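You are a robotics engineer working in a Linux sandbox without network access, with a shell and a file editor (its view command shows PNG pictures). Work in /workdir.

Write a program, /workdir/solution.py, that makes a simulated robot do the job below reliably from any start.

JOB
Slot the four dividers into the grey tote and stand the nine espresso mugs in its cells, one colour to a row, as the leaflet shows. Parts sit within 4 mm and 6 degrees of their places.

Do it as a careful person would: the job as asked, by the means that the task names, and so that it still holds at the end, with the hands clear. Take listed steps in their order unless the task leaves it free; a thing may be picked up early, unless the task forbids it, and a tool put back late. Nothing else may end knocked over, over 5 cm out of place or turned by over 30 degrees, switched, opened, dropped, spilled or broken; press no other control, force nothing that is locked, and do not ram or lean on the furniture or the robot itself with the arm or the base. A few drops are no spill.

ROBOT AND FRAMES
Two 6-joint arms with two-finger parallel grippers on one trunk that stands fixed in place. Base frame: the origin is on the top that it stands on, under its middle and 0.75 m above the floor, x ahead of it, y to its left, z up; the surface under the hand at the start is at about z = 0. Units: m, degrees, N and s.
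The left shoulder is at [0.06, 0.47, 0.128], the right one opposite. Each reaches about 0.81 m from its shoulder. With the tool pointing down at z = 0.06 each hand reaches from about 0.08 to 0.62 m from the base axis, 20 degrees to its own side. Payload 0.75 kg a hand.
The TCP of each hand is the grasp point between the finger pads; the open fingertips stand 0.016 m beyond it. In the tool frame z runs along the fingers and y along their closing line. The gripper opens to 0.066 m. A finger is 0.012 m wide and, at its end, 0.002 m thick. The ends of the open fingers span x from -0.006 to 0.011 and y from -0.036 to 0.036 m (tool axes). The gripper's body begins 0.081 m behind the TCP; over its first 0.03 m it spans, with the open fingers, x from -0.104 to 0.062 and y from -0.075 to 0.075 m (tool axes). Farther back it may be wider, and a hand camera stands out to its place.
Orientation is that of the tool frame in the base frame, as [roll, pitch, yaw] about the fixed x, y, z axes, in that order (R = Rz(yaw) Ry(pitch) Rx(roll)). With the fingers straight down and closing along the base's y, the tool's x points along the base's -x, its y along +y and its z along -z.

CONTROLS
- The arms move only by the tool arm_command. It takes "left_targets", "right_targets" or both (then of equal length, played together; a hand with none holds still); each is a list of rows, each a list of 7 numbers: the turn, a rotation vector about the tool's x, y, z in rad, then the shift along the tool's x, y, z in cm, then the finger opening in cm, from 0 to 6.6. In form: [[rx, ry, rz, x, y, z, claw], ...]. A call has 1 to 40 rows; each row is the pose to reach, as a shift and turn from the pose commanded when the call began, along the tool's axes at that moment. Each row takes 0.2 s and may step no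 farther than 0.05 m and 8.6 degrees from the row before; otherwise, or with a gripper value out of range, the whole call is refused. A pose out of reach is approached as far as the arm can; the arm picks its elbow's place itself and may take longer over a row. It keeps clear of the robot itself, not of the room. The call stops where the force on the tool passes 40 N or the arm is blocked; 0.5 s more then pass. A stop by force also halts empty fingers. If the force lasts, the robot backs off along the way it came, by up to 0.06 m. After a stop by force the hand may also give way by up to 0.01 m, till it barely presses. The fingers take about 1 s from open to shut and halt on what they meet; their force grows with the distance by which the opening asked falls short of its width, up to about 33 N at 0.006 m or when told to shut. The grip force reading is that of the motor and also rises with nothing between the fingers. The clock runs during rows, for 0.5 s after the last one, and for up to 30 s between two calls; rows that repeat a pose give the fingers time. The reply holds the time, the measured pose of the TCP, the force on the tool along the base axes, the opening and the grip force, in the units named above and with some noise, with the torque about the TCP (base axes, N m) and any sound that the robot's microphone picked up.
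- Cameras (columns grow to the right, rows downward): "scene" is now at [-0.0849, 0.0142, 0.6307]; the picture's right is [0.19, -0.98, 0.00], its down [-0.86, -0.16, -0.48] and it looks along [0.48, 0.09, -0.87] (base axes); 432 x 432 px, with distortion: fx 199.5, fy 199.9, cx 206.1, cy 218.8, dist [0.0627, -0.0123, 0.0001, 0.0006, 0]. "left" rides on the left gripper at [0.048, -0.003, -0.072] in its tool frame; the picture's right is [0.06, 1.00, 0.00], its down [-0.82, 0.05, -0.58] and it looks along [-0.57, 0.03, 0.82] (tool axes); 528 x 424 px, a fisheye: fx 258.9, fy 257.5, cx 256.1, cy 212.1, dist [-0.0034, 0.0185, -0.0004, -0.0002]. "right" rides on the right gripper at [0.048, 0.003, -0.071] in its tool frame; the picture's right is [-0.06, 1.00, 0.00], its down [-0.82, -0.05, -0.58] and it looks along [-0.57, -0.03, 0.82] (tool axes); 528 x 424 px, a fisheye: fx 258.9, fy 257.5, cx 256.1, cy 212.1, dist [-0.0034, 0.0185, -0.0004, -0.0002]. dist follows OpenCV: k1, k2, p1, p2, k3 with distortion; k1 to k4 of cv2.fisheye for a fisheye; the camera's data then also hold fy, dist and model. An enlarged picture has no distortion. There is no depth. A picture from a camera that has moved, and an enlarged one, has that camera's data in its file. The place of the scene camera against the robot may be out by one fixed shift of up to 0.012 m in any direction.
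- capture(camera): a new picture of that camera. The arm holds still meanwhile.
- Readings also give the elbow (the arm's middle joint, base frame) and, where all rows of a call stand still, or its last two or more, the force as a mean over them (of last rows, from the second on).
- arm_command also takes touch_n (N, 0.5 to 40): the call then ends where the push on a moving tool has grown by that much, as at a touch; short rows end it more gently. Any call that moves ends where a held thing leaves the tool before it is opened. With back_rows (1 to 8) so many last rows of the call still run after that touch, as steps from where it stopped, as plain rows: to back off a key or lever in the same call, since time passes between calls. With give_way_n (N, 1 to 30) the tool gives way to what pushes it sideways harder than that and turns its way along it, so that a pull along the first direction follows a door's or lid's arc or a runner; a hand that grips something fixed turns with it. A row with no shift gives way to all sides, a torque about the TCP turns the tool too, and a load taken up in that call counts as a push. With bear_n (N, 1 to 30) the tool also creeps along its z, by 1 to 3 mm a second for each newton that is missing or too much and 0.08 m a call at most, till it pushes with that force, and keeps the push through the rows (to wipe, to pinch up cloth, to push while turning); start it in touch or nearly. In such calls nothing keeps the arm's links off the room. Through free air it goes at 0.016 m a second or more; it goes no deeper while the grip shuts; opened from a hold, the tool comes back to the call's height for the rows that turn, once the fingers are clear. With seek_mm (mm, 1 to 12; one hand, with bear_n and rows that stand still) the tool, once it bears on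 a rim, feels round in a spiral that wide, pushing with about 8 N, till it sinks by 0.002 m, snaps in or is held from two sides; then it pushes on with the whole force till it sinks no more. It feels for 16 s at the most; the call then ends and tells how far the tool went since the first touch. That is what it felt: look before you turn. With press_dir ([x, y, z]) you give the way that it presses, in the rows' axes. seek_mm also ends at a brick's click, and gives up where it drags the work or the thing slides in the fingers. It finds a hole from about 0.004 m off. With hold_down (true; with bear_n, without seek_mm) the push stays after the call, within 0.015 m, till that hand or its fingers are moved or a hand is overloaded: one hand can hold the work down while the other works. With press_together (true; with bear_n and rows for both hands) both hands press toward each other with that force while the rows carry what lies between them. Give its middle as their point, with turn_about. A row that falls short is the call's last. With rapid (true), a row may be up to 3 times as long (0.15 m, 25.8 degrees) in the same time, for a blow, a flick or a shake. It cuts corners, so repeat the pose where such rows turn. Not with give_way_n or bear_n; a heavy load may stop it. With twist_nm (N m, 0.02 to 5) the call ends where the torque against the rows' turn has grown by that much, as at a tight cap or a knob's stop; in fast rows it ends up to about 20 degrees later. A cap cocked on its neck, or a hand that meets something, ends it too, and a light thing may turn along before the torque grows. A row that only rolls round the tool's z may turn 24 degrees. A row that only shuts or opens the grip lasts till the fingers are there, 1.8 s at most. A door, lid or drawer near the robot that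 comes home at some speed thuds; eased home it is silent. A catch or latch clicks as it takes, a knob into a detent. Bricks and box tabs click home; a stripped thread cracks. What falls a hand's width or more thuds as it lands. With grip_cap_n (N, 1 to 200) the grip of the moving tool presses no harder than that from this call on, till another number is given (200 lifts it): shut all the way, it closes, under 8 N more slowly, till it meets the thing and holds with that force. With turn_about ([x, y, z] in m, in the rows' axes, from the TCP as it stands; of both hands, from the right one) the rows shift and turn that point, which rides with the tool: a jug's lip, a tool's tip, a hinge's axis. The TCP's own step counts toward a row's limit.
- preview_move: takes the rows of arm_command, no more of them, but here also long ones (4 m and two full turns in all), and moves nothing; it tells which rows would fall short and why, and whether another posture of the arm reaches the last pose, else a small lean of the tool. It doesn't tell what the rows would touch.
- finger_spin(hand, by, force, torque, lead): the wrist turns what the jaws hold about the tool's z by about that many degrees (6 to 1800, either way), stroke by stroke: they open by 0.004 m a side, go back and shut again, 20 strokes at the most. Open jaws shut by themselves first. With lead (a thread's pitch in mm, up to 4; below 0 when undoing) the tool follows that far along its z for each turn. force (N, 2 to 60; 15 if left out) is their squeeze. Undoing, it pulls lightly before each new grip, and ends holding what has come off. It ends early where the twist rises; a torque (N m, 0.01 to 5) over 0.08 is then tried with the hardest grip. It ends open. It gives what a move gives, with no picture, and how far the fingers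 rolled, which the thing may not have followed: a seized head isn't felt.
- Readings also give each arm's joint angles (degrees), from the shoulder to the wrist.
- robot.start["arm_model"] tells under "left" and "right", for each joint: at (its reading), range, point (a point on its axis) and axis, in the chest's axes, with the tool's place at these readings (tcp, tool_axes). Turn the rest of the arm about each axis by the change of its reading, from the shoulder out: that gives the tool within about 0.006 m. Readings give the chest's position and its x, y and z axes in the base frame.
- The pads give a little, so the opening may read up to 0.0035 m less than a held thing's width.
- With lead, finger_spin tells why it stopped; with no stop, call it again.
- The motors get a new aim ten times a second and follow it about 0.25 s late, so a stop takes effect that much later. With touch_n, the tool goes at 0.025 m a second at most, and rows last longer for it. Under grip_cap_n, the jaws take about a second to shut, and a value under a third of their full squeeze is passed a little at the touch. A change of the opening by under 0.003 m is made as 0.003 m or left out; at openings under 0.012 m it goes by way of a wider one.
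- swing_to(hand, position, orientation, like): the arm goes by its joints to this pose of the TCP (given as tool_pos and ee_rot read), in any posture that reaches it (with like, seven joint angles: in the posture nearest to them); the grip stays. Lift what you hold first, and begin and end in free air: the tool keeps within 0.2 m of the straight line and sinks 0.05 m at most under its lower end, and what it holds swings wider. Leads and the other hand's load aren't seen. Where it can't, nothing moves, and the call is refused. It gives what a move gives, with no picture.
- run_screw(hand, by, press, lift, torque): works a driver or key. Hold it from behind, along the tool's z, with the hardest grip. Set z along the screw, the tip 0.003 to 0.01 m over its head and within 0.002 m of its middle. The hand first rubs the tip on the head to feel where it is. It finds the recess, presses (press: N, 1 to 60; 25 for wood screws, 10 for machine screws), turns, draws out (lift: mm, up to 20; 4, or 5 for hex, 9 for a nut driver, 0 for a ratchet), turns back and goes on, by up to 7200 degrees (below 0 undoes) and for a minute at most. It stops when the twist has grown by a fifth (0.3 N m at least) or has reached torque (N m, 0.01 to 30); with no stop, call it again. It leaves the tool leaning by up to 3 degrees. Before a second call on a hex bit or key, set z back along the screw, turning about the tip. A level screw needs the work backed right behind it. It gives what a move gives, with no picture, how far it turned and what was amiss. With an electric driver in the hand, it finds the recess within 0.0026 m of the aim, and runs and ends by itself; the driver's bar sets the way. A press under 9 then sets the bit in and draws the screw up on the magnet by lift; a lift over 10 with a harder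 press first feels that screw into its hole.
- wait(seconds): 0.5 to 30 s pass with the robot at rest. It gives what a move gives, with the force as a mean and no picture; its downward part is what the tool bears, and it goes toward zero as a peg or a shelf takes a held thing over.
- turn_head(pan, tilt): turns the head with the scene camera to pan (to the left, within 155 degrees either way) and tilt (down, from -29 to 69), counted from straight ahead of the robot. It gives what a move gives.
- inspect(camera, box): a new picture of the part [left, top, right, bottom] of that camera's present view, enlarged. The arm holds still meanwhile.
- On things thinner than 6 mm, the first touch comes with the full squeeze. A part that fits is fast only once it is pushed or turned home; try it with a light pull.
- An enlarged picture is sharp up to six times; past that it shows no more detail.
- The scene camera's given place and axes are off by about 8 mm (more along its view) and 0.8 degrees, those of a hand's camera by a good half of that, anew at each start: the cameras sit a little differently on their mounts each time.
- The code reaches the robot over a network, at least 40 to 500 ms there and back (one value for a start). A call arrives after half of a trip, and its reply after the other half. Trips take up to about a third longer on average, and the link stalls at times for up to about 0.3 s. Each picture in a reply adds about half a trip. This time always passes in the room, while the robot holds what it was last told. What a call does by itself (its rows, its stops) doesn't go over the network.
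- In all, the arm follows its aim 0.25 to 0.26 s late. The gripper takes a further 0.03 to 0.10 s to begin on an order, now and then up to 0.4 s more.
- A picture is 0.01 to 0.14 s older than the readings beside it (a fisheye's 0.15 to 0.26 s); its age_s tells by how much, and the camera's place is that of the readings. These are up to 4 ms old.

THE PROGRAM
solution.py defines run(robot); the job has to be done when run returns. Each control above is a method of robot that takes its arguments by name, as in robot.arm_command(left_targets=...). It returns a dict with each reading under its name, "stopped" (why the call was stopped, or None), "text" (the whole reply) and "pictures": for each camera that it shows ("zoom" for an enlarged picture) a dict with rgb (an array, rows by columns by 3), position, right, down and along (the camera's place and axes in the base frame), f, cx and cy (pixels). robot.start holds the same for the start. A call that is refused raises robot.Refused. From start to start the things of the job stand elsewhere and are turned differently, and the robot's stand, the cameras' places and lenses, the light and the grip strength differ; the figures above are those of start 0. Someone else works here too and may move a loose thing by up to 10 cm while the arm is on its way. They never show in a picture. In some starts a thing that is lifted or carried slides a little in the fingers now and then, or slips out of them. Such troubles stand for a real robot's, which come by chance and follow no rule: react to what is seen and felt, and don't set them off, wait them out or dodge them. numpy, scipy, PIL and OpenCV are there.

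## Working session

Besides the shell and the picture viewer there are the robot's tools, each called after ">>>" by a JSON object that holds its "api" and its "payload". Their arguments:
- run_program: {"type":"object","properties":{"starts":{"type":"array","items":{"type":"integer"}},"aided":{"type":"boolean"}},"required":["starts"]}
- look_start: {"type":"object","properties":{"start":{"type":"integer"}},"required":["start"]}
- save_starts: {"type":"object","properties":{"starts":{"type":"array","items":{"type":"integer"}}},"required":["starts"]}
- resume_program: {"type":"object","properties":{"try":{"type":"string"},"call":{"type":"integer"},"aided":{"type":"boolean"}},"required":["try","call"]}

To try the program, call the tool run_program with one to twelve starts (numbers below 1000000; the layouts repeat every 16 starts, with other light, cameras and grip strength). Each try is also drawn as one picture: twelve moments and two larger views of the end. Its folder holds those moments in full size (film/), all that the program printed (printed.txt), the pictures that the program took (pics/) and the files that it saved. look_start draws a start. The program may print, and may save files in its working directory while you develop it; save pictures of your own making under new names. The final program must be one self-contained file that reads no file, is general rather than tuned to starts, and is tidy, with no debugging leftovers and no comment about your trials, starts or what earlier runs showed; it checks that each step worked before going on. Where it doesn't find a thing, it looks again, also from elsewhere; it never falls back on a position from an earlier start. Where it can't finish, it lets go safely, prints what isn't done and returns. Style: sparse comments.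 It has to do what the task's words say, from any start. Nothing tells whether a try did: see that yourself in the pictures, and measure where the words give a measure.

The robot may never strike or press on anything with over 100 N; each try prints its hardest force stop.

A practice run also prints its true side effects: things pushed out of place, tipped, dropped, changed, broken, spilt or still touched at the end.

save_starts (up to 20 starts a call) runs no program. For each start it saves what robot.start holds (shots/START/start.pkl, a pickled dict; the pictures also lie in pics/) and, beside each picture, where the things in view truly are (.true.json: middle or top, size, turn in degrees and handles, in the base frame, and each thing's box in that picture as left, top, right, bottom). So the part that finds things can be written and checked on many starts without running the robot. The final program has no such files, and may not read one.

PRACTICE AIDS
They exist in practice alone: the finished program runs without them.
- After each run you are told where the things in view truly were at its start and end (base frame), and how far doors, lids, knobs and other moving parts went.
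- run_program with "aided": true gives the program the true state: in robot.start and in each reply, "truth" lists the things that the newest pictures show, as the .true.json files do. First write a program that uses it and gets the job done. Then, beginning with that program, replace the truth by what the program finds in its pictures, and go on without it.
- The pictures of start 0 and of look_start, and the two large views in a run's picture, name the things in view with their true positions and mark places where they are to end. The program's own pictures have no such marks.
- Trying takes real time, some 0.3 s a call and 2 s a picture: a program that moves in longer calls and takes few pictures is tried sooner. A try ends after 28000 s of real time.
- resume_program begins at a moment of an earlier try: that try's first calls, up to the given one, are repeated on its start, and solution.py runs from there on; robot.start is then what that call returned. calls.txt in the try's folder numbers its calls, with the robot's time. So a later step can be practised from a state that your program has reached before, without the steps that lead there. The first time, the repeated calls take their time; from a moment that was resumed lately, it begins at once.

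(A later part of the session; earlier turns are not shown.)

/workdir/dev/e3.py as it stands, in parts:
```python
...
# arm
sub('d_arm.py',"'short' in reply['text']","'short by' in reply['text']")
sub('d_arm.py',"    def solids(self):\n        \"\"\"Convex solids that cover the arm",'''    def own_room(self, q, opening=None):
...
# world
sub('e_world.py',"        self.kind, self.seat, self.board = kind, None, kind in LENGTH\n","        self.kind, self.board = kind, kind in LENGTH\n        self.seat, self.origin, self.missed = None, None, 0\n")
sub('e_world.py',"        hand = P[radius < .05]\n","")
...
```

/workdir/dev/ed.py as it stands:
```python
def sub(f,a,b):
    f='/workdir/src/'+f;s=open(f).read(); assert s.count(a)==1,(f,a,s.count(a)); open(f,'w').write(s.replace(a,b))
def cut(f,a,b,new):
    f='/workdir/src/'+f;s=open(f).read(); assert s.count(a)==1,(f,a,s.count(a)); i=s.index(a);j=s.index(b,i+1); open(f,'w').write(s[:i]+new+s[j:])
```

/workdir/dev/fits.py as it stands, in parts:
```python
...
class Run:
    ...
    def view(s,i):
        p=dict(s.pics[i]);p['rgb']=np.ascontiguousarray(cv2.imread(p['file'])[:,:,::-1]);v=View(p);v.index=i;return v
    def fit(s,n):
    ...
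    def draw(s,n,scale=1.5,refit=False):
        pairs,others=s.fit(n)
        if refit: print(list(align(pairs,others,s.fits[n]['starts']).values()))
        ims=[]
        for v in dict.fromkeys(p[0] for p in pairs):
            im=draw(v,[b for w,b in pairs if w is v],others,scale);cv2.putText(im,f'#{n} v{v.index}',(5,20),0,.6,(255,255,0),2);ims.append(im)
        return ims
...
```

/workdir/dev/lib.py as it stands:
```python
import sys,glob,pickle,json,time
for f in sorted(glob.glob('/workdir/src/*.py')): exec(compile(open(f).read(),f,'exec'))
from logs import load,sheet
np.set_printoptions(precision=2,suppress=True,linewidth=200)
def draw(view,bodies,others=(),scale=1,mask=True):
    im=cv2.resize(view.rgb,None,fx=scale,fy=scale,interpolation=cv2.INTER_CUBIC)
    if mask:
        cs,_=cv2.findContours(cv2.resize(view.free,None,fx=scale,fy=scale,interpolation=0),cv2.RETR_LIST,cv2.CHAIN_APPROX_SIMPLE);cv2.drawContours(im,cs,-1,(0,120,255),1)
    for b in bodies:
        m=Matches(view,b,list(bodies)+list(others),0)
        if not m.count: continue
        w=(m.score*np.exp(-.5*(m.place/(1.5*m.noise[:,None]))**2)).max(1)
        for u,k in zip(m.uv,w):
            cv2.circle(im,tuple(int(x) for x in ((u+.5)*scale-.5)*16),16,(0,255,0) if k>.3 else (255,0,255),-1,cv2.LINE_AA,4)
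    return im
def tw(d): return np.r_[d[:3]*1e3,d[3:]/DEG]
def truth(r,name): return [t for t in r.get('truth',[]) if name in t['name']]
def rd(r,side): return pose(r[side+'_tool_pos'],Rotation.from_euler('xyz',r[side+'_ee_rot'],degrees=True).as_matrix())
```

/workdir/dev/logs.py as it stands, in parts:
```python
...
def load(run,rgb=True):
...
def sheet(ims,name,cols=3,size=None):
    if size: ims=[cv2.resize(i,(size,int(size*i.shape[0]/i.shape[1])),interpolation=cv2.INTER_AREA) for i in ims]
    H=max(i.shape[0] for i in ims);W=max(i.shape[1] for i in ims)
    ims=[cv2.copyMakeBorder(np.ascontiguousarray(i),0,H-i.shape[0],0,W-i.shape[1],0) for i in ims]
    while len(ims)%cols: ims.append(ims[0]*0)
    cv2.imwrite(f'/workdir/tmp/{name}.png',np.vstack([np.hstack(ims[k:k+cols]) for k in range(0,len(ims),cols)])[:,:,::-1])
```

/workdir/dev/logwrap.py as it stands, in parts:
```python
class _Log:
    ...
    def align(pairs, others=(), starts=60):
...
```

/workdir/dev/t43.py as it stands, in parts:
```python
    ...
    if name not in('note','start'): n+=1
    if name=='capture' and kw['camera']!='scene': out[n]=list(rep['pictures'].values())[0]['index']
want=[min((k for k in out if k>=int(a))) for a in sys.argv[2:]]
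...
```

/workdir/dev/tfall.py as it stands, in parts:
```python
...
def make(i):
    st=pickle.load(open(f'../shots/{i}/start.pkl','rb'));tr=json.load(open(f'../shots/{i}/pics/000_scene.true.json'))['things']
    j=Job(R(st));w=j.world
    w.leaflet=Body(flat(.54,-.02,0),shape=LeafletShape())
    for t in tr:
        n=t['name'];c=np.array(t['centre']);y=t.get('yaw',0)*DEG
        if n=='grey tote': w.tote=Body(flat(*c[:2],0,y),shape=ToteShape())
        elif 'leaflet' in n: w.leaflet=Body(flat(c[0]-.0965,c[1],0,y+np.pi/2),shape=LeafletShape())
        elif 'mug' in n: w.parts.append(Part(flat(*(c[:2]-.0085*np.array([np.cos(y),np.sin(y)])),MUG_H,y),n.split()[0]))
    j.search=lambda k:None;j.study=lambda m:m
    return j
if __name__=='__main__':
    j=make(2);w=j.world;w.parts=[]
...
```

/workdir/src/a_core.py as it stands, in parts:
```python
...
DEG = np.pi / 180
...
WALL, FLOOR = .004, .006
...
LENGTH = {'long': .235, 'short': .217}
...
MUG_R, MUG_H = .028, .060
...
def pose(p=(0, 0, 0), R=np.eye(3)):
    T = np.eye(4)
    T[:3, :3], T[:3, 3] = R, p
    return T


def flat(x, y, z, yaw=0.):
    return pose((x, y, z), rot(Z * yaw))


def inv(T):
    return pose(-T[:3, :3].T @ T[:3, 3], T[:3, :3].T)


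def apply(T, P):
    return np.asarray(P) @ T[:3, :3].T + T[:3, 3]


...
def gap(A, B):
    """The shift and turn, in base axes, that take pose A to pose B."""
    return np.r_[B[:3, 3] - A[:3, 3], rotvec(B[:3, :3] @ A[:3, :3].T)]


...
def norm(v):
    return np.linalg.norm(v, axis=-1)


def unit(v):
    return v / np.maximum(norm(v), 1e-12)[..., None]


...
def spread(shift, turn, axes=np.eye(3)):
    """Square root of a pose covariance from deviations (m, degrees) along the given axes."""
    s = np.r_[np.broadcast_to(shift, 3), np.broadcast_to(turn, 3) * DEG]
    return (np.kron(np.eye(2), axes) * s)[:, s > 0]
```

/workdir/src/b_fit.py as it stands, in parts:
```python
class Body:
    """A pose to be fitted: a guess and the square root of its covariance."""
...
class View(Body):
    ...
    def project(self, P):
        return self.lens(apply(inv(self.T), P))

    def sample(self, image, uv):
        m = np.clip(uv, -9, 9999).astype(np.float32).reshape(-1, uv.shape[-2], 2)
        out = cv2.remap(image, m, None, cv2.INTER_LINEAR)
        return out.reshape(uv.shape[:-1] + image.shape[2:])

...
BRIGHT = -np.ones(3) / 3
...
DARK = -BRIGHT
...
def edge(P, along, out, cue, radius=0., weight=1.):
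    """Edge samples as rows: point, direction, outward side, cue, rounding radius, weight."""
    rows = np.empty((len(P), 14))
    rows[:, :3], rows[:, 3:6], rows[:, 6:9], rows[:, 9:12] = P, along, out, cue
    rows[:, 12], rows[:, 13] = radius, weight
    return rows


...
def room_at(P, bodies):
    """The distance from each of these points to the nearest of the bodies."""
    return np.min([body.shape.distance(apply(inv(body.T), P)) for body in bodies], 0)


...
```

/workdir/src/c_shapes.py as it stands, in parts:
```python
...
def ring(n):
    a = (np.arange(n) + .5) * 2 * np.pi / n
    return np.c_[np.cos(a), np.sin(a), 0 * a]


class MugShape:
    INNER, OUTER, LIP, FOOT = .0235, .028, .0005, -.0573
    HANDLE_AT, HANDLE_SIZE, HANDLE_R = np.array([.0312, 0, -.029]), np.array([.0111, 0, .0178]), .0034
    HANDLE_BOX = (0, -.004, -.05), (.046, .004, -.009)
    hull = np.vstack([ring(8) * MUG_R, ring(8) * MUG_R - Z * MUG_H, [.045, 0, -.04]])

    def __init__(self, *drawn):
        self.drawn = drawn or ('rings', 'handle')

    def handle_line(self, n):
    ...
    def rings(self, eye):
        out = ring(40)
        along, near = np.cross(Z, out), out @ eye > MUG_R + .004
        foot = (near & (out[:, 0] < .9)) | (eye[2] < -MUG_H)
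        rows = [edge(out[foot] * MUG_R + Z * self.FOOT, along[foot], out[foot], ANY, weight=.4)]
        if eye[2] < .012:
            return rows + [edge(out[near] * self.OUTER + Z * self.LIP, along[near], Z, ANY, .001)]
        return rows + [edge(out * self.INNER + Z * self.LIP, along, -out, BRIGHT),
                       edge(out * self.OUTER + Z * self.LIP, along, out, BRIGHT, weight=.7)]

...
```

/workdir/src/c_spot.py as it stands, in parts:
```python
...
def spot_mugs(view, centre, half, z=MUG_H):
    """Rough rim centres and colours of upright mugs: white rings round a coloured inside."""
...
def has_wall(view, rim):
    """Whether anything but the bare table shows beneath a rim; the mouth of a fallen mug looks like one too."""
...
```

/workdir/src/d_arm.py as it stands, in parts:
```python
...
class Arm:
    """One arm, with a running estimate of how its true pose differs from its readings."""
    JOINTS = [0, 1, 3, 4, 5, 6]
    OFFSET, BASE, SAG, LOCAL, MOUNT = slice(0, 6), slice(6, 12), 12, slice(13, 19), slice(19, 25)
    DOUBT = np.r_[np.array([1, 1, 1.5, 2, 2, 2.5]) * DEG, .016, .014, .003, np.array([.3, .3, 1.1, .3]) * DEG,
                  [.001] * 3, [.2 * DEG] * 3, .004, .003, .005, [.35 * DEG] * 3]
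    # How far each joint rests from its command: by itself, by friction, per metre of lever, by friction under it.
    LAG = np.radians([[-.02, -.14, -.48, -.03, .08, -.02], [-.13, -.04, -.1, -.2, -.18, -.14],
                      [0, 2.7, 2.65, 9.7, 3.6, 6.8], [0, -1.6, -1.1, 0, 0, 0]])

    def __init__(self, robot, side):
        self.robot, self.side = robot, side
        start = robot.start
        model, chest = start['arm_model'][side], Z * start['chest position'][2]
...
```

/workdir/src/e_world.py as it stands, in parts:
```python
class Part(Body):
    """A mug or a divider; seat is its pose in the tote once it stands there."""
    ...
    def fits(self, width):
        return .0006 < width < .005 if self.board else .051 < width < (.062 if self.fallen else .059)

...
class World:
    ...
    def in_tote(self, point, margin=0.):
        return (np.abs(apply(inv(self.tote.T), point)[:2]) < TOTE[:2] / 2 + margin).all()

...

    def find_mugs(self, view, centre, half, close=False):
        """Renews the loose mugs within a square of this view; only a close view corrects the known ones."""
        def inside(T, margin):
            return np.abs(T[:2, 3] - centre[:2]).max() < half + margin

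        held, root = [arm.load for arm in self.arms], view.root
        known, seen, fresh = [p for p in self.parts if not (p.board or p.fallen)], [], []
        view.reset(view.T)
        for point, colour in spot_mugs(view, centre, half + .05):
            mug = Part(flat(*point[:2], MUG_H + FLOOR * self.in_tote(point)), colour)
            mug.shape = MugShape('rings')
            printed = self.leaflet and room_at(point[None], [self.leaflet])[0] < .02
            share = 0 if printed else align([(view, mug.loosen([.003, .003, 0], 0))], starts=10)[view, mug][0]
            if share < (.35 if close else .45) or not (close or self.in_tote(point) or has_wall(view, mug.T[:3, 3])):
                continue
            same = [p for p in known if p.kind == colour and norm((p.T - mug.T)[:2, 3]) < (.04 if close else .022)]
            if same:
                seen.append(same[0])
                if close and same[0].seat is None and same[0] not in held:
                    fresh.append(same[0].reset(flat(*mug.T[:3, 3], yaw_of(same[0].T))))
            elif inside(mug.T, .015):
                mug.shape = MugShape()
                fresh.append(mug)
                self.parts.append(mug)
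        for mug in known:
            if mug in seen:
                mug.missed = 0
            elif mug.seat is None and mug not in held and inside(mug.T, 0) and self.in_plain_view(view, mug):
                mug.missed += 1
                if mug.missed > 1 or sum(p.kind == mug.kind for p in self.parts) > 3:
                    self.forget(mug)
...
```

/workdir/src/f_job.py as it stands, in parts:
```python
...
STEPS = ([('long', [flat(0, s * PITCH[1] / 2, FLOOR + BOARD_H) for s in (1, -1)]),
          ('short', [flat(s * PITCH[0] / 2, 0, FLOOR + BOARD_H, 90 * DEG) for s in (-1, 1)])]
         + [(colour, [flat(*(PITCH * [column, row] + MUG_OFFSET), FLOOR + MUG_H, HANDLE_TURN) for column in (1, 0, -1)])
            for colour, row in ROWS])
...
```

```bash
cd /workdir && python3 - <<'E'
import sys;sys.path.insert(0,'dev')
from ed import *
cut('e_world.py','''        for point, colour in spot_mugs(view, centre, half + .05):''','''            same = [p for p in known''','''        for point, colour in spot_mugs(view, centre, half + .05):
            mug = self.confirm_mug(view, point, colour, close)
            if not mug:
                continue
''')
sub('e_world.py','''                mug.shape = MugShape()
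                fresh.append(mug)''','''                fresh.append(mug)''')
sub('e_world.py','''    def find_mugs(self, view''','''    def confirm_mug(self, view, point, colour, close):
        """The standing mug whose rim was spotted at this point, if there is one."""
        if self.leaflet and room_at(point[None], [self.leaflet])[0] < .02:
            return None
        eye, height = view.T[:3, 3], MUG_H + FLOOR * self.in_tote(point)
        rim = Body(flat(*point[:2], height), spread([.003, .003, .006 * close], 0), MugShape('rings'))
        share = align([(view, rim)], starts=10)[view, rim][0]
        ray = rim.T[:3, 3] - eye
        point = eye + ray * (height - eye[2]) / ray[2]
        if share > .45 and (close or self.in_tote(point) or has_wall(view, point)):
            return Part(pose(point), colour)

    def find_mugs(self, view''')
sub('d_arm.py','''[.001] * 3, [.2 * DEG] * 3, .004''',''' .001, .001, .002, [.2 * DEG] * 3, .004'''[1:])
E
sed -n '/def confirm_mug/,/def find_fallen/p' src/e_world.py; sed -n '/^\[272 t/,/^\[388 t/p' runs/017_start44/out.txt | grep -v tote_at_rest| cut -c1-150; sed -n '/^\[904 t/,/^\[937 t/p' runs/017_start44/out.txt | grep -E "astray|VERIFY|verify"| cut -c1-150
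```

```text
    def confirm_mug(self, view, point, colour, close):
        """The standing mug whose rim was spotted at this point, if there is one."""
        if self.leaflet and room_at(point[None], [self.leaflet])[0] < .02:
            return None
        eye, height = view.T[:3, 3], MUG_H + FLOOR * self.in_tote(point)
        rim = Body(flat(*point[:2], height), spread([.003, .003, .006 * close], 0), MugShape('rings'))
        share = align([(view, rim)], starts=10)[view, rim][0]
        ray = rim.T[:3, 3] - eye
        point = eye + ray * (height - eye[2]) / ray[2]
        if share > .45 and (close or self.in_tote(point) or has_wall(view, point)):
            return Part(pose(point), colour)

    def find_mugs(self, view, centre, half, close=False):
        """Renews the loose mugs within a square of this view; only a close view corrects the known ones."""
        def inside(T, margin):
            return np.abs(T[:2, 3] - centre[:2]).max() < half + margin

        held, root = [arm.load for arm in self.arms], view.root
        known, seen, fresh = [p for p in self.parts if not (p.board or p.fallen)], [], []
        view.reset(view.T)
        for point, colour in spot_mugs(view, centre, half + .05):
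            mug = self.confirm_mug(view, point, colour, close)
            if not mug:
                continue
            same = [p for p in known if p.kind == colour and norm((p.T - mug.T)[:2, 3]) < (.04 if close else .022)]
            if same:
                seen.append(same[0])
                if close and same[0].seat is None and same[0] not in held:
                    fresh.append(same[0].reset(flat(*mug.T[:3, 3], yaw_of(same[0].T))))
            elif inside(mug.T, .015):
                fresh.append(mug)
                self.parts.append(mug)
        for mug in known:
            if mug in seen:
                mug.missed = 0
            elif mug.seat is None and mug not in held and inside(mug.T, 0) and self.in_plain_view(view, mug):
                mug.missed += 1
                if mug.missed > 1 or sum(p.kind == mug.kind for p in self.parts) > 3:
                    self.forget(mug)
        for mug in fresh:
            self.turn_handle(view, mug)
        view.reset(view.T, root)
        return seen + fresh

    def find_fallen(self, views, colour, centre, half):
[272 t=389] PLAN blue 0 [150.   0.] 180 right turn 8 lean 22 shift -5 final 2.2s
[274 t=400] fetch right blue 
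    #148 examine v121:b95/98 | v121(0.3 0.2) blue(0.3 0.5)
  approach [ 0.8 -1.1 -0.3 -0.1 -0.   0. ]
    #149 examine v122:b94/98 | v122(0.1 0.1) blue(0.2 0.0)
[284 t=419] put_in right 
  approach [-0.   0.8  0.1  0.2  0.1  0.1]
    #151 see_held_mug v123:b87/80 | blue(0.6 1.6)
    #152 measure_load v123:T88/58,s79/118,s88/54,l61/119,l64/48 | v123(1.0 0.1)
  miss 68 [ 0.2 -0.7  9.  -1.4 -0.9  9.  -0.9 -1.3  7.8]
    #154 see_held_mug v125:b86/78 | blue(0.1 0.4)
    #155 measure_load v125:T91/29,s81/87,s91/67,l61/90,l74/54 | v125(0.4 0.2)
  astray 0.27 [ 0.9  0.4 21.3  0.3  0.1 -0.1]
    #157 see_held_mug v127:b86/78 | blue(0.1 0.3)
    #158 measure_load v127:T89/26,s85/57,s92/75,l65/62,l77/66 | v127(0.3 0.1)
  miss 0 [ 0.4 -0.   2.6  0.4  0.3  2.6  0.4  0.   2.6]
  astray 0.13 [ 0.4 -0.   2.6  0.3  0.  -0.2]
    #160 verify v129:b94/98,T86/45,s80/122,s82/150,l61/125,l70/118 | v129(0.3 0.1) blue(2.4 0.6)
  VERIFY blue False [ 2.3  0.8  0.   0.   0.  -0.6]
[311 t=448] PLAN blue 0 [460.5  23.3] 29 right turn 8 lean 31 shift -6 final 0.7s
[311 t=448] fetch right blue 
    #181 examine v138:b92/98 | v138(0.4 0.1) blue(0.1 0.2)
  approach [ 1.1 -0.3 -1.2 -0.2 -0.1 -0.3]
    #182 examine v139:b94/96 | v139(0.2 0.1) blue(0.1 0.1)
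[320 t=467] put_in right 
  approach [ 0.3  0.3  0.3  0.1  0.2 -0.1]
    #184 see_held_mug v140:b91/71 | blue(1.0 2.3)
    #185 measure_load v140:T88/22,s81/118,s89/69,l63/121,l68/60 | v140(0.6 0.2)
  miss 68 [-0.  -0.3  8.9 -2.2  0.5  8.9 -1.5 -0.1  7.2]
  approach [-0.2  0.5 -0.9 -0.3  0.1 -0.1]
    #187 see_held_mug v142:b88/71 | blue(0.2 1.7)
    #188 measure_load v142:T87/11,s81/109,s90/78,l63/116,l69/58 | v142(0.3 0.1)
  miss 68 [ 0.7 -0.8  1.5 -0.8 -0.1  1.5 -0.3 -0.4  0.4]
    #190 see_held_mug v144:b89/69 | blue(0.3 1.0)
    #191 measure_load v144:T89/21,s85/42,s92/85,l69/48,l74/63 | v144(0.3 0.1)
  astray 0.16 [ 1.4  0.6 21.6 -0.   1.1 -0. ]
    #193 see_held_mug v146:b93/69 | blue(0.2 1.0)
    #194 measure_load v146:T88/26,s84/22,s85/82,l81/30,l78/67 | v146(0.0 0.0)
  miss 0 [-0.1  0.4  2.2  0.9  0.3  2.2  0.5  0.3  3. ]
  astray 0.23 [-0.1  0.4  2.2 -0.  -1.  -0. ]
    #196 verify v148:b97/92,T85/23,s90/77,s85/153,l63/86,l67/119 | v148(0.4 0.1) blue(3.4 1.7)
  VERIFY blue False [ 2.9  1.7  0.   0.   0.  -1.7]
[348 t=490] PLAN blue 0 [461.3  24.1] 28 right turn 8 lean 31 shift -6 final 0.8s
[348 t=490] fetch right blue 
    #216 examine v157:b92/98 | v157(0.5 0.1) blue(0.1 0.0)
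  approach [-1.2  1.3 -0.6 -0.1  0.3  0.5]
    #217 examine v158:b92/96 | v158(0.2 0.1) blue(0.1 0.0)
  approach [ 0.6  0.4 -0.9  0.2 -0.  -0.2]
    #218 examine v159:b93/96 | v159(0.1 0.1) blue(0.1 0.1)
[360 t=514] put_in right 
  approach [-0.  -1.   0.3 -0.  -0.2 -0.1]
    #220 see_held_mug v160:b92/72 | blue(0.9 2.6)
    #221 measure_load v160:T89/24,s81/120,s89/66,l62/121,l67/63 | v160(0.2 0.1)
  miss 68 [ 0.5  0.9  9.  -2.2  1.8  9.1 -1.3  1.4  7. ]
  approach [ 0.3 -0.9  1.1  0.2 -0.2 -0. ]
    #223 see_held_mug v162:b91/72 | blue(0.1 0.8)
    #224 measure_load v162:T87/13,s81/110,s90/74,l59/112,l70/61 | v162(0.3 0.1)
  miss 68 [ 0.9  0.8 -1.1 -0.1  1.1 -1.1  0.2  0.8 -1.8]
    #226 see_held_mug v164:b90/69 | blue(0.2 1.1)
    #227 measure_load v164:T89/21,s90/48,s92/74,l69/55,l74/60 | v164(0.1 0.1)
  astray 0.27 [ 0.2  0.4 22.4 -0.   1.2 -0.1]
    #229 see_held_mug v166:b94/69 | blue(0.1 0.3)
    #230 measure_load v166:T87/25,s85/22,s87/80,l77/29,l78/70 | v166(0.3 0.0)
  miss 0 [0.8 0.7 1.3 0.7 0.8 1.3 0.7 0.5 1.2]
  astray 0.26 [ 0.8  0.7  1.3  0.1  0.1 -0.4]
    #232 verify v168:b96/94,T84/22,s90/79,s87/147,l67/83,l68/114 | v168(0.5 0.1) blue(3.1 1.7)
  VERIFY blue False [ 2.4  2.   0.   0.   0.  -1.7]
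[388 t=537] PLAN blue 0 [460.8  24.5] 28 right turn 8 lean 31 shift -6 final 0.7s
  astray 0.25 [ 0.4 -0.7 19.1  1.2 -0.4 -0.5]
  astray 0.22 [-0.2 -0.7  0.8 -0.1 -0.3 -0.4]
    #745 verify v449:b93/98,T86/57,s80/106,s81/150,l65/135,l69/87 | v449(0.4 0.0) blue(1.6 0.3)
  VERIFY blue True [ 1.1 -1.1  0.   0.   0.   0.3]
```

```bash
cd /workdir/dev && cat > t47.py <<'E'
# truth of a mug just before and after its release, next to the estimates
from lib import *
def local(tr,near,kind):
    t=[x for x in tr if x['name']=='grey tote'];m=[x for x in tr if x['name'].startswith(kind)]
    if not t or not m: return None
    T=flat(*t[0]['centre'][:2],0,t[0]['yaw']*DEG);best=None
    for x in m:
        for s in dict(STEPS)[kind]:
            d=apply(inv(T),x['centre'])-apply(s,[.0085,0,-.03])
            if norm(apply(s,np.zeros(3))[:2]-near)<.02 and (best is None or norm(d)<norm(best[:3])/1e3): best=np.r_[d*1e3,x.get('tilt',0)]
    return best
if __name__=='__main__':
  for run in sys.argv[1:]:
    L=load(run,rgb=False);truth={};fits=[];grip=None
    for n,kw,r in L:
        for p in r.get('pictures',{}).values(): truth[p['index']]=r.get('truth')
        if n=='note' and kw['name']=='fit': fits.append(kw)
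    for i,f in enumerate(fits):
        if f['who']=='verify' and f['objs'][1]['name'] not in LENGTH and sum(o['free'] is not None for o in f['objs'])==1:
            h=[g for g in fits[:i] if g['who']=='see_held_mug'][-1];tote=[o for o in f['objs'] if o['name']=='Tote'][0]['T']
            kind=f['objs'][1]['name'];est=inv(tote)@f['objs'][1]['T'];seat=min(dict(STEPS)[kind],key=lambda s:norm((s-est)[:2,3]))
            ml=[g for g in fits[:i] if g['who']=='measure_load'][-1]
            held=inv(tote)@ml['objs'][0]['T']@inv(h['objs'][0]['T'])@h['objs'][1]['T']
            a,b=(local(truth[g['objs'][0]['index']],seat[:2,3],kind) for g in (h,f))
            cam=inv(seat)@inv(tote)@ml['objs'][0]['T']
            e=lambda T:(apply(T,[.0085,0,-.03])-apply(seat,[.0085,0,-.03]))*1e3
            print(run[-2:],kind[0],dict(STEPS)[kind].index(seat) if 0 else '%+.0f'%(seat[0,3]/.08),'cam %3.0f'%(cam[0,3]*1e3),'held',e(held).round(1),'true',None if a is None else a.round(1),'| free',e(est)[:2].round(1),'true',None if b is None else b.round(1)[:2])
E
python3 t47.py 017_start44 017_start39 2>&1 | sed 's/  */ /g'
```

```text
44 b +1 cam 13 held [0.3 0.3 2.6] true [1.2 0.4 3. 2. ] | free [2.3 0.7] true [2.2 0.6]
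44 b +1 cam -7 held [0.1 0.5 2.4] true [2. 1.6 3. 5. ] | free [3.1 1.5] true [3. 1.8]
44 b +1 cam -4 held [0.1 1. 1.3] true [2. 1.6 2. 4. ] | free [2.5 1.8] true [3. 1.8]
44 b +1 cam -6 held [0.8 0.4 1.6] true [2.2 0.6 2. 4. ] | free [2.6 0.7] true [3.2 0.8]
44 b +1 cam -6 held [-0. 1.1 1.9] true [2. 1.6 3. 4. ] | free [2.9 2.2] true [3. 1.8]
44 b +1 cam -5 held [ 0.3 -0.4 1.5] true [2.2 0.6 2. 4. ] | free [3. 0.5] true [3.2 0.8]
44 b +1 cam -5 held [0.3 0.5 1.7] true [2. 1.6 2. 4. ] | free [3. 1.4] true [3. 1.8]
44 b +1 cam -5 held [-0.2 0.2 1.6] true [2.2 0.6 2. 4. ] | free [ 2.6 -0.2] true [ 3.3 -0.2]
44 b +1 cam -6 held [-0.1 0.9 2.2] true [2. 1.6 3. 5. ] | free [2.7 2. ] true [3. 1.8]
44 b +1 cam -6 held [0.2 1.1 1.8] true [2. 1.6 3. 5. ] | free [3. 0.9] true [3.2 0.8]
44 b +1 cam -6 held [0.6 0.4 2.5] true [2.2 0.6 3. 5. ] | free [3.5 1.1] true [4.1 1. ]
44 b +1 cam -6 held [1. 0.9 1.8] true [3. 1.8 2. 4. ] | free [3.7 0.4] true [4.1 1. ]
44 b +1 cam -4 held [0.7 1.1 1.8] true [3. 1.8 3. 5. ] | free [3.5 2.3] true [3.8 2.9]
44 b +1 cam -6 held [0.4 0.2 2.2] true [2.2 0.6 3. 5. ] | free [3.7 1.5] true [4. 1.9]
44 b +1 cam -0 held [0.4 0.6 1.2] true [2. 1.6 2. 4. ] | free [2.7 1.2] true [3. 1.8]
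44 b +1 cam -2 held [ 0.7 -0.1 2.7] true [2.2 0.6 3. 4. ] | free [ 3.1 -0.1] true [ 3.3 -0.2]
44 b +1 cam 16 held [ 0.4 -0.7 0.8] true [ 1.4 -0.5 1. 2. ] | free [ 1.1 -1.1] true [ 1.4 -0.5]
44 b -0 cam 54 held [ 1.4 -0.1 2.4] true [ 2.1 -0.3 3. 0. ] | free [1.1 0.1] true [ 2.1 -0.3]
44 b -1 cam 50 held [ 1.2 -0.6 1.6] true [ 1.1 -1.4 2. 0. ] | free [ 0.9 -1.1] true [ 1.1 -1.4]
44 y +1 cam 32 held [0.8 0.8 2.4] true [1.9 1.4 2. 1. ] | free [1.6 0.5] true [2. 0.5]
44 y -0 cam 50 held [-0.1 -0.1 2.8] true [ 1. -0.6 3. 0. ] | free [-0.4 -0.2] true [ 0. -0.8]
44 y -1 cam 51 held [0.5 1.1 1.3] true [1.6 0.6 2. 0. ] | free [0.6 1.1] true [1.6 0.6]
44 r +1 cam 51 held [ 0.6 -0. 1.6] true [0.9 0.1 1. 0. ] | free [ 0.2 -0.1] true [0.9 0.1]
44 r -0 cam 49 held [ 0.1 -0.1 2.2] true [ 1.9 -0.6 2. 0. ] | free [ 0.2 -0.3] true [ 0.9 -0.8]
44 r -1 cam 50 held [0.3 1.1 1.9] true [1.5 0.5 2. 0. ] | free [0.4 1.2] true [1.5 0.5]
39 b +1 cam 34 held [-1.2 -0.6 1. ] true [-1.6 -0.7 2. 0. ] | free [-0.9 -1.3] true [-1.6 -0.7]
39 b -0 cam 0 held [-0.7 -0.3 2.9] true [-1.7 -0.2 3. 1. ] | free [-1.1 2.1] true [-2. 1.8]
39 b -0 cam -5 held [-1.2 0.2 1.6] true [-0.8 0.9 2. 3. ] | free [-0.3 2.4] true [-1. 1.9]
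39 b -0 cam -6 held [-0.9 -1.1 1.4] true [-0.7 -0. 2. 4. ] | free [0. 1.3] true [-0.8 0.9]
39 b -1 cam 31 held [-0.3 -1. 2.5] true [-1.4 -1.7 3. 0. ] | free [-1. -0.6] true [-1.4 -1.7]
39 y +1 cam 37 held [-0.9 -0. 0.8] true [-0.2 0.6 1. 0. ] | free [-0.2 -0.4] true [-0.2 0.6]
39 y -0 cam 20 held [-0.7 1. 1.8] true [-0.3 1.1 2. 1. ] | free [-0.4 1.1] true [-0.3 1.1]
39 y -1 cam 31 held [-1.2 1. 2.2] true [-1. -0.5 2. 0. ] | free [-1.1 1.2] true [-1.2 0.5]
39 r +1 cam 12 held [-0.4 -1.1 2.8] true [ 0.5 -0.2 4. 1. ] | free [-0.1 -0.1] true [0.4 0.8]
39 r -0 cam 32 held [-0.4 -0.1 2.6] true [ 0.6 -0.7 3. 1. ] | free [ 0.2 -0.9] true [ 0.6 -0.7]
39 r -1 cam 29 held [-0.1 -0.1 0.8] true [ 0.7 -1.2 1. 0. ] | free [ 0.1 -0.3] true [ 0.7 -1.2]
```

```bash
cd /workdir/dev && cat > t48.py <<'E'
from fits import *
r=Run(sys.argv[1]);ims=[]
for n in map(int,sys.argv[2:]):
    f=r.fits[n];v,m=f['objs'][:2];tr=r.truth[v['index']]['truth']
    t=min([x for x in tr if x['name'].startswith(m['name'])],key=lambda x:norm(np.array(x['centre'])-m['T'][:3,3]))
    tl=lambda T:(T[:2,2]/DEG).round(1)
    print(n,f['who'],'guess tilt',tl(m['guess']),'fit',tl(m['T']),'turn in mug',(m['T'][:3,:3].T@gap(m['guess'],m['T'])[3:]/DEG).round(1),'true',t.get('tilt'),t['yaw'],'eye',(apply(inv(m['T']),v['T'][:3,3])*1e3).round())
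    ims+=r.draw(n,2)
ims=[im[0:560,250:850] for im in ims]
sheet(ims,'a',3)
E
python3 t48.py 017_start44 184 187 190 193 151 157
```

```text
184 see_held_mug guess tilt [-0.2  0.3] fit [2.1 0.5] turn in mug [ 0.9  2.1 -0.4] true 0 30.0 eye [-3. -3. 91.]
187 see_held_mug guess tilt [-0.1 -0.2] fit [1.5 0.1] turn in mug [ 0.5  1.6 -0.1] true 2 30.0 eye [-6. -2. 91.]
190 see_held_mug guess tilt [-0.1  0.2] fit [0.9 0.5] turn in mug [ 0.2  1.  -0.1] true 4 30.0 eye [-7. -1. 91.]
193 see_held_mug guess tilt [-0.1  0.2] fit [-0.9 -0.4] turn in mug [ 0.2 -1.   0.1] true 5 30.0 eye [-6. -1. 91.]
151 see_held_mug guess tilt [-0.2  0.3] fit [1.2 0.9] turn in mug [ 0.2  1.5 -0.4] true 1 29.0 eye [13. -2. 91.]
157 see_held_mug guess tilt [ 0. -0.] fit [ 0.1 -0.3] turn in mug [ 0.3 -0.  -0.1] true 2 30.0 eye [13. -1. 91.]
```

View /workdir/tmp/a.png

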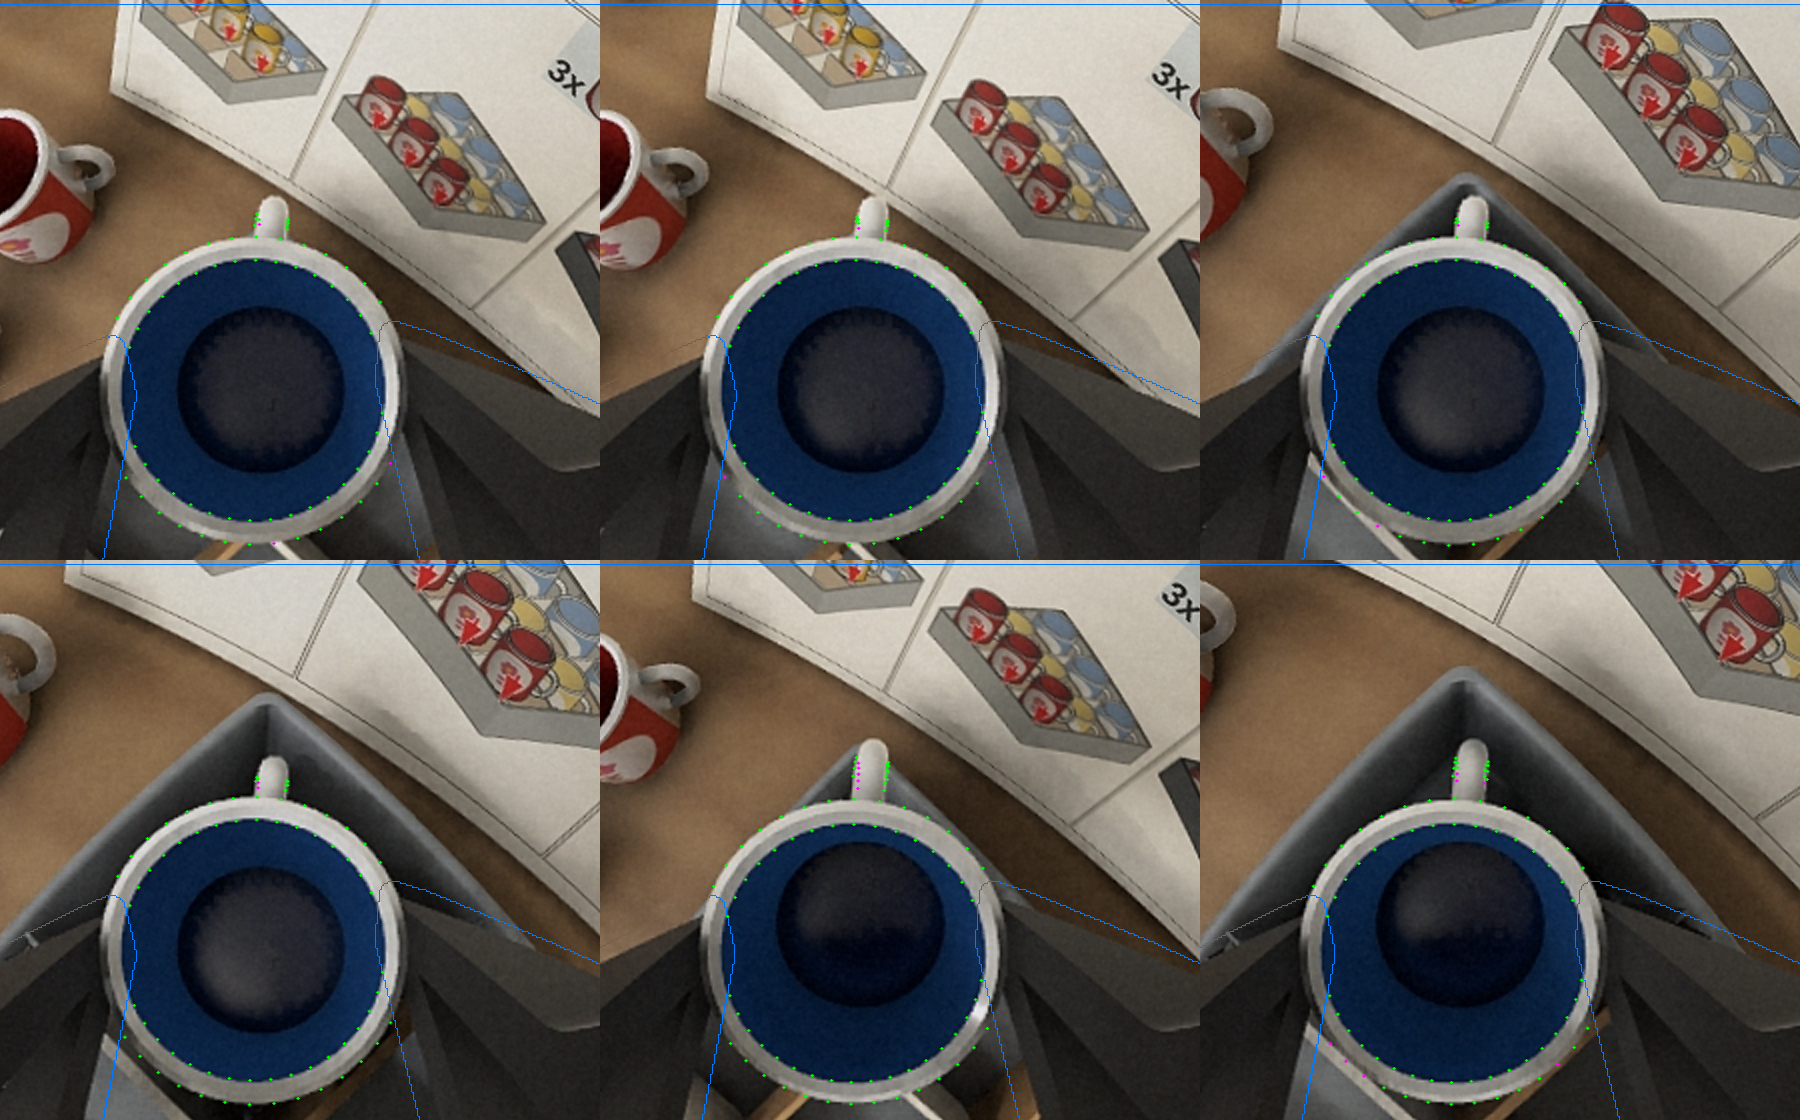

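```bash
cd /workdir/dev && cat > t49.py <<'E'
from fits import *
import glob
R=np.arange(.019,.0251,.00025);D=np.arange(.046,.0621,.0005)
acc={};best=[]
for run in sorted(glob.glob('../runs/017_*')):
    r=Run(run.split('/')[-1]);k=0
    for n,f in r.fits.items():
        if f['who']=='examine' and f['objs'][1]['name'] not in LENGTH and f['objs'][1]['T'][2,2]>.9 and f['res'][0][0]>.8:
            k+=1
            if k%2: continue
            (pair,),_=r.fit(n);v,m=pair;eye=apply(inv(m.T),v.T[:3,3]);out=ring(48)
            P=out*R[:,None,None,None]-Z*D[None,:,None,None]
            mouth=P+(eye-P)*(-P[...,2:]/(eye[2]-P[...,2:]));vis=norm(mouth[...,:2])<.022
            W=apply(m.T,P.reshape(-1,3));o=np.broadcast_to(out@m.T[:3,:3].T,P.shape).reshape(-1,3)
            uv=v.project(W);nrm=unit(v.project(W+o*1e-4)-uv)
            g=(v.sample(v.log,uv+nrm)-v.sample(v.log,uv-nrm)).reshape(*P.shape)
            vis&=(v.sample(v.free,uv)>0).reshape(vis.shape)
            if vis.sum(2).min()<10: continue
            s=(g*vis[...,None]).sum(2)/vis.sum(2)[...,None]
            acc.setdefault((m.name,norm(eye[:2])>.03),[]).append(s)
for k,v in sorted(acc.items()):
    s=np.mean(v,0);t=s.mean(2);i,j=np.unravel_index(t.argmax(),t.shape)
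    each=np.array([np.unravel_index(x.mean(2).argmax(),t.shape) for x in v])
    print(k,len(v),'r %.2f d %.1f'%(R[i]*1e3,D[j]*1e3),(s[i,j]*100).round(0),'each',np.percentile(R[each[:,0]]*1e3,[25,50,75]).round(1),np.percentile(D[each[:,1]]*1e3,[25,50,75]).round(1))
E
python3 t49.py
```

```text
Traceback (most recent call last):
  File "/workdir/dev/t49.py", line 16, in <module>
    g=(v.sample(v.log,uv+nrm)-v.sample(v.log,uv-nrm)).reshape(*P.shape)
       ~~~~~~~~^^^^^^^^^^^^^^
  File "/workdir/src/b_fit.py", line 51, in sample
    out = cv2.remap(image, m, None, cv2.INTER_LINEAR)
cv2.error: OpenCV(4.12.0) /io/opencv/modules/imgproc/src/imgwarp.cpp:1713: error: (-215:Assertion failed) dst.cols < SHRT_MAX && dst.rows < SHRT_MAX && src.cols < SHRT_MAX && src.rows < SHRT_MAX in function 'remap'
```

```bash
cd /workdir/dev && sed -n 1,58p ../src/b_fit.py; sed -i 's/R=np.arange(.019,.0251,.00025);D=np.arange(.046,.0621,.0005)/R=np.arange(.0205,.0251,.00025);D=np.arange(.047,.0611,.0005)/' t49.py; python3 t49.py
```

```text
class Body:
    """A pose to be fitted: a guess and the square root of its covariance."""

    def __init__(self, T, root=np.zeros((6, 0)), shape=None):
        self.shape = shape
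        self.reset(T, root)

    def reset(self, T, root=np.zeros((6, 0))):
        self.T, self.guess, self.root = T.copy(), T.copy(), root
        self.cov = root @ root.T
        return self


class View(Body):
    """A picture and the pose of the camera that took it."""

    def __init__(self, pic):
        axes = Rotation.from_matrix(np.array([pic['right'], pic['down'], pic['along']]).T)
        super().__init__(pose(pic['position'], axes.as_matrix()))
        self.told = self.T.copy()
        self.rgb = np.asarray(pic['rgb'])
        self.log = np.log(cv2.GaussianBlur(self.rgb.astype(np.float32), (0, 0), .6) + 12)
        self.focal = np.array([pic['f'], pic.get('fy', pic['f'])])
        self.centre = np.array([pic['cx'], pic['cy']]) - .5
        self.fisheye = pic.get('model') == 'fisheye'
        self.dist = np.asarray(pic.get('dist', np.zeros(5)))
        h, w = self.rgb.shape[:2]
        self.free = np.zeros((h, w), np.uint8)
        self.free[2:-2, 2:-2] = 1
        if self.fisheye:
            v, u = np.mgrid[:h, :w]
            self.free[np.hypot(u - self.centre[0], v - self.centre[1]) > 1.06 * self.focal[0]] = 0

    def lens(self, C):
        k = self.dist
        if self.fisheye:
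            r = np.maximum(norm(C[..., :2]), 1e-9)
            t = np.minimum(np.arctan2(r, C[..., 2]), 1.7)
            xy = C[..., :2] * (t * np.polyval([*k[::-1], 1], t * t) / r)[..., None]
        else:
            xy = C[..., :2] / np.maximum(C[..., 2:], 1e-3)
            r2 = np.minimum((xy ** 2).sum(-1, keepdims=True), 4)
            xy = xy * (1 + k[0] * r2 + k[1] * r2 ** 2 + 2 * (xy @ k[[3, 2]])[..., None]) + r2 * k[[3, 2]]
        return xy * self.focal + self.centre

    def project(self, P):
        return self.lens(apply(inv(self.T), P))

    def sample(self, image, uv):
        m = np.clip(uv, -9, 9999).astype(np.float32).reshape(-1, uv.shape[-2], 2)
        out = cv2.remap(image, m, None, cv2.INTER_LINEAR)
        return out.reshape(uv.shape[:-1] + image.shape[2:])

    def block(self, corners, margin):
        """Marks the picture of a convex solid as hidden."""
        C = apply(inv(self.T), corners)
        t = np.linspace(0, 1, 9)[:, None, None, None]
        C = (C[None, :, None] * t + C[None, None] * (1 - t)).reshape(-1, 3)
('blue', np.False_) 44 r 23.75 d 55.0 [40. 54. 49.] each [23.8 24.3 24.3] [55.4 59.  60.5]
('blue', np.True_) 26 r 23.50 d 53.5 [27. 34. 29.] each [23.  23.3 23.5] [52.  53.  53.5]
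('red', np.False_) 20 r 24.25 d 57.5 [41. 31. 26.] each [24.  24.3 24.6] [56.1 59.  60.1]
('red', np.True_) 30 r 23.75 d 54.0 [34. 34. 30.] each [23.5 23.8 23.8] [53.5 54.  54.5]
('yellow', np.False_) 15 r 23.75 d 55.0 [43. 47. 29.] each [23.1 24.  24. ] [51.  56.5 56.8]
('yellow', np.True_) 34 r 23.75 d 54.0 [33. 37. 32.] each [23.5 23.8 23.8] [53.5 54.  54.5]
```

```bash
cd /workdir && python3 - <<'E'
import sys;sys.path.insert(0,'dev')
from ed import *
sub('c_shapes.py','''INNER, OUTER, LIP, FOOT = .0235, .028, .0005, -.0573''','''INNER, OUTER, LIP, FOOT, BOTTOM = .0235, .028, .0005, -.0573, -.0536''')
sub('c_shapes.py','''        return rows + [edge(out * self.INNER + Z * self.LIP, along, -out, BRIGHT),
                       edge(out * self.OUTER + Z * self.LIP, along, out, BRIGHT, weight=.7)]''','''        bottom = out * self.INNER + Z * self.BOTTOM
        shows = norm(bottom + (eye - bottom) * self.BOTTOM / (self.BOTTOM - eye[2])) < self.INNER - .002
        return rows + [edge(out * self.INNER + Z * self.LIP, along, -out, BRIGHT),
                       edge(out * self.OUTER + Z * self.LIP, along, out, BRIGHT, weight=.7),
                       edge(bottom[shows], along[shows], out[shows], DARK, weight=.7)]''')
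E
cd dev; cat > t50.py <<'E'
from fits import *
import glob
rows=[]
for run in sorted(glob.glob('../runs/017_*'))[int(sys.argv[1])::2]:
    r=Run(run.split('/')[-1])
    for n,f in r.fits.items():
        if f['who']=='see_held_mug' and r.fits.get(n+1,{}).get('who')=='measure_load':
            (pair,),_=r.fit(n);v,m=pair;old=m.T.copy();s=align([pair])[pair][0]
            fix=r.fits[n+1]['objs'][0]['T']@inv(v.T);tr=r.truth[v.index]['truth']
            t=min([x for x in tr if x['name'].startswith(m.name)],key=lambda x:norm(np.array(x['centre'])-m.T[:3,3]))
            tl=lambda T:np.degrees(np.arccos((fix@T)[2,2]))
            rows.append((apply(inv(m.T),v.T[:3,3])[0]*1e3,t.get('tilt',0),tl(old),tl(m.T),f['res'][0][0],s,*(m.T[:3,:3].T@gap(old,m.T)[3:]/DEG)))
np.save(f'../tmp/t50_{sys.argv[1]}.npy',rows)
E
(python3 t50.py 0 & python3 t50.py 1; wait); python3 - <<'E'
import numpy as np
r=np.vstack([np.load(f'../tmp/t50_{i}.npy') for i in (0,1)])
for a,b in ((-50,5),(5,22),(22,40),(40,60),(60,100)):
    k=r[(r[:,0]>a)&(r[:,0]<=b)];print(a,b,len(k),'true %.1f'%k[:,1].mean(),'rms old %.2f new %.2f'%tuple(np.sqrt(((k[:,2:4]-k[:,1:2])**2).mean(0))),'max',np.abs(k[:,2:4]-k[:,1:2]).max(0).round(1),'share',k[:,4:6].mean(0).round(2),k[:,5].min().round(2),'turn',k[:,6:].mean(0).round(2),k[:,6:].std(0).round(2))
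E
```

```text
-50 5 155 true 2.3 rms old 2.55 new 0.34 max [4.9 0.9] share [0.9  0.92] 0.86 turn [-0.43 -2.53  0.14] [1.12 1.65 0.27]
5 22 103 true 1.0 rms old 0.96 new 0.39 max [2.5 0.9] share [0.86 0.87] 0.78 turn [ 0.07 -0.58 -0.04] [0.69 1.09 0.28]
22 40 175 true 0.5 rms old 0.62 new 0.41 max [2.1 1. ] share [0.85 0.86] 0.7 turn [ 0.2 -0.1 -0.1] [0.42 0.46 0.21]
40 60 172 true 0.1 rms old 0.34 new 0.36 max [0.9 0.9] share [0.86 0.86] 0.69 turn [ 0.04  0.05 -0.02] [0.12 0.1  0.06]
60 100 25 true 0.2 rms old 0.43 new 0.42 max [0.9 0.8] share [0.81 0.8 ] 0.72 turn [ 0.01  0.04 -0.01] [0.03 0.12 0.02]
```

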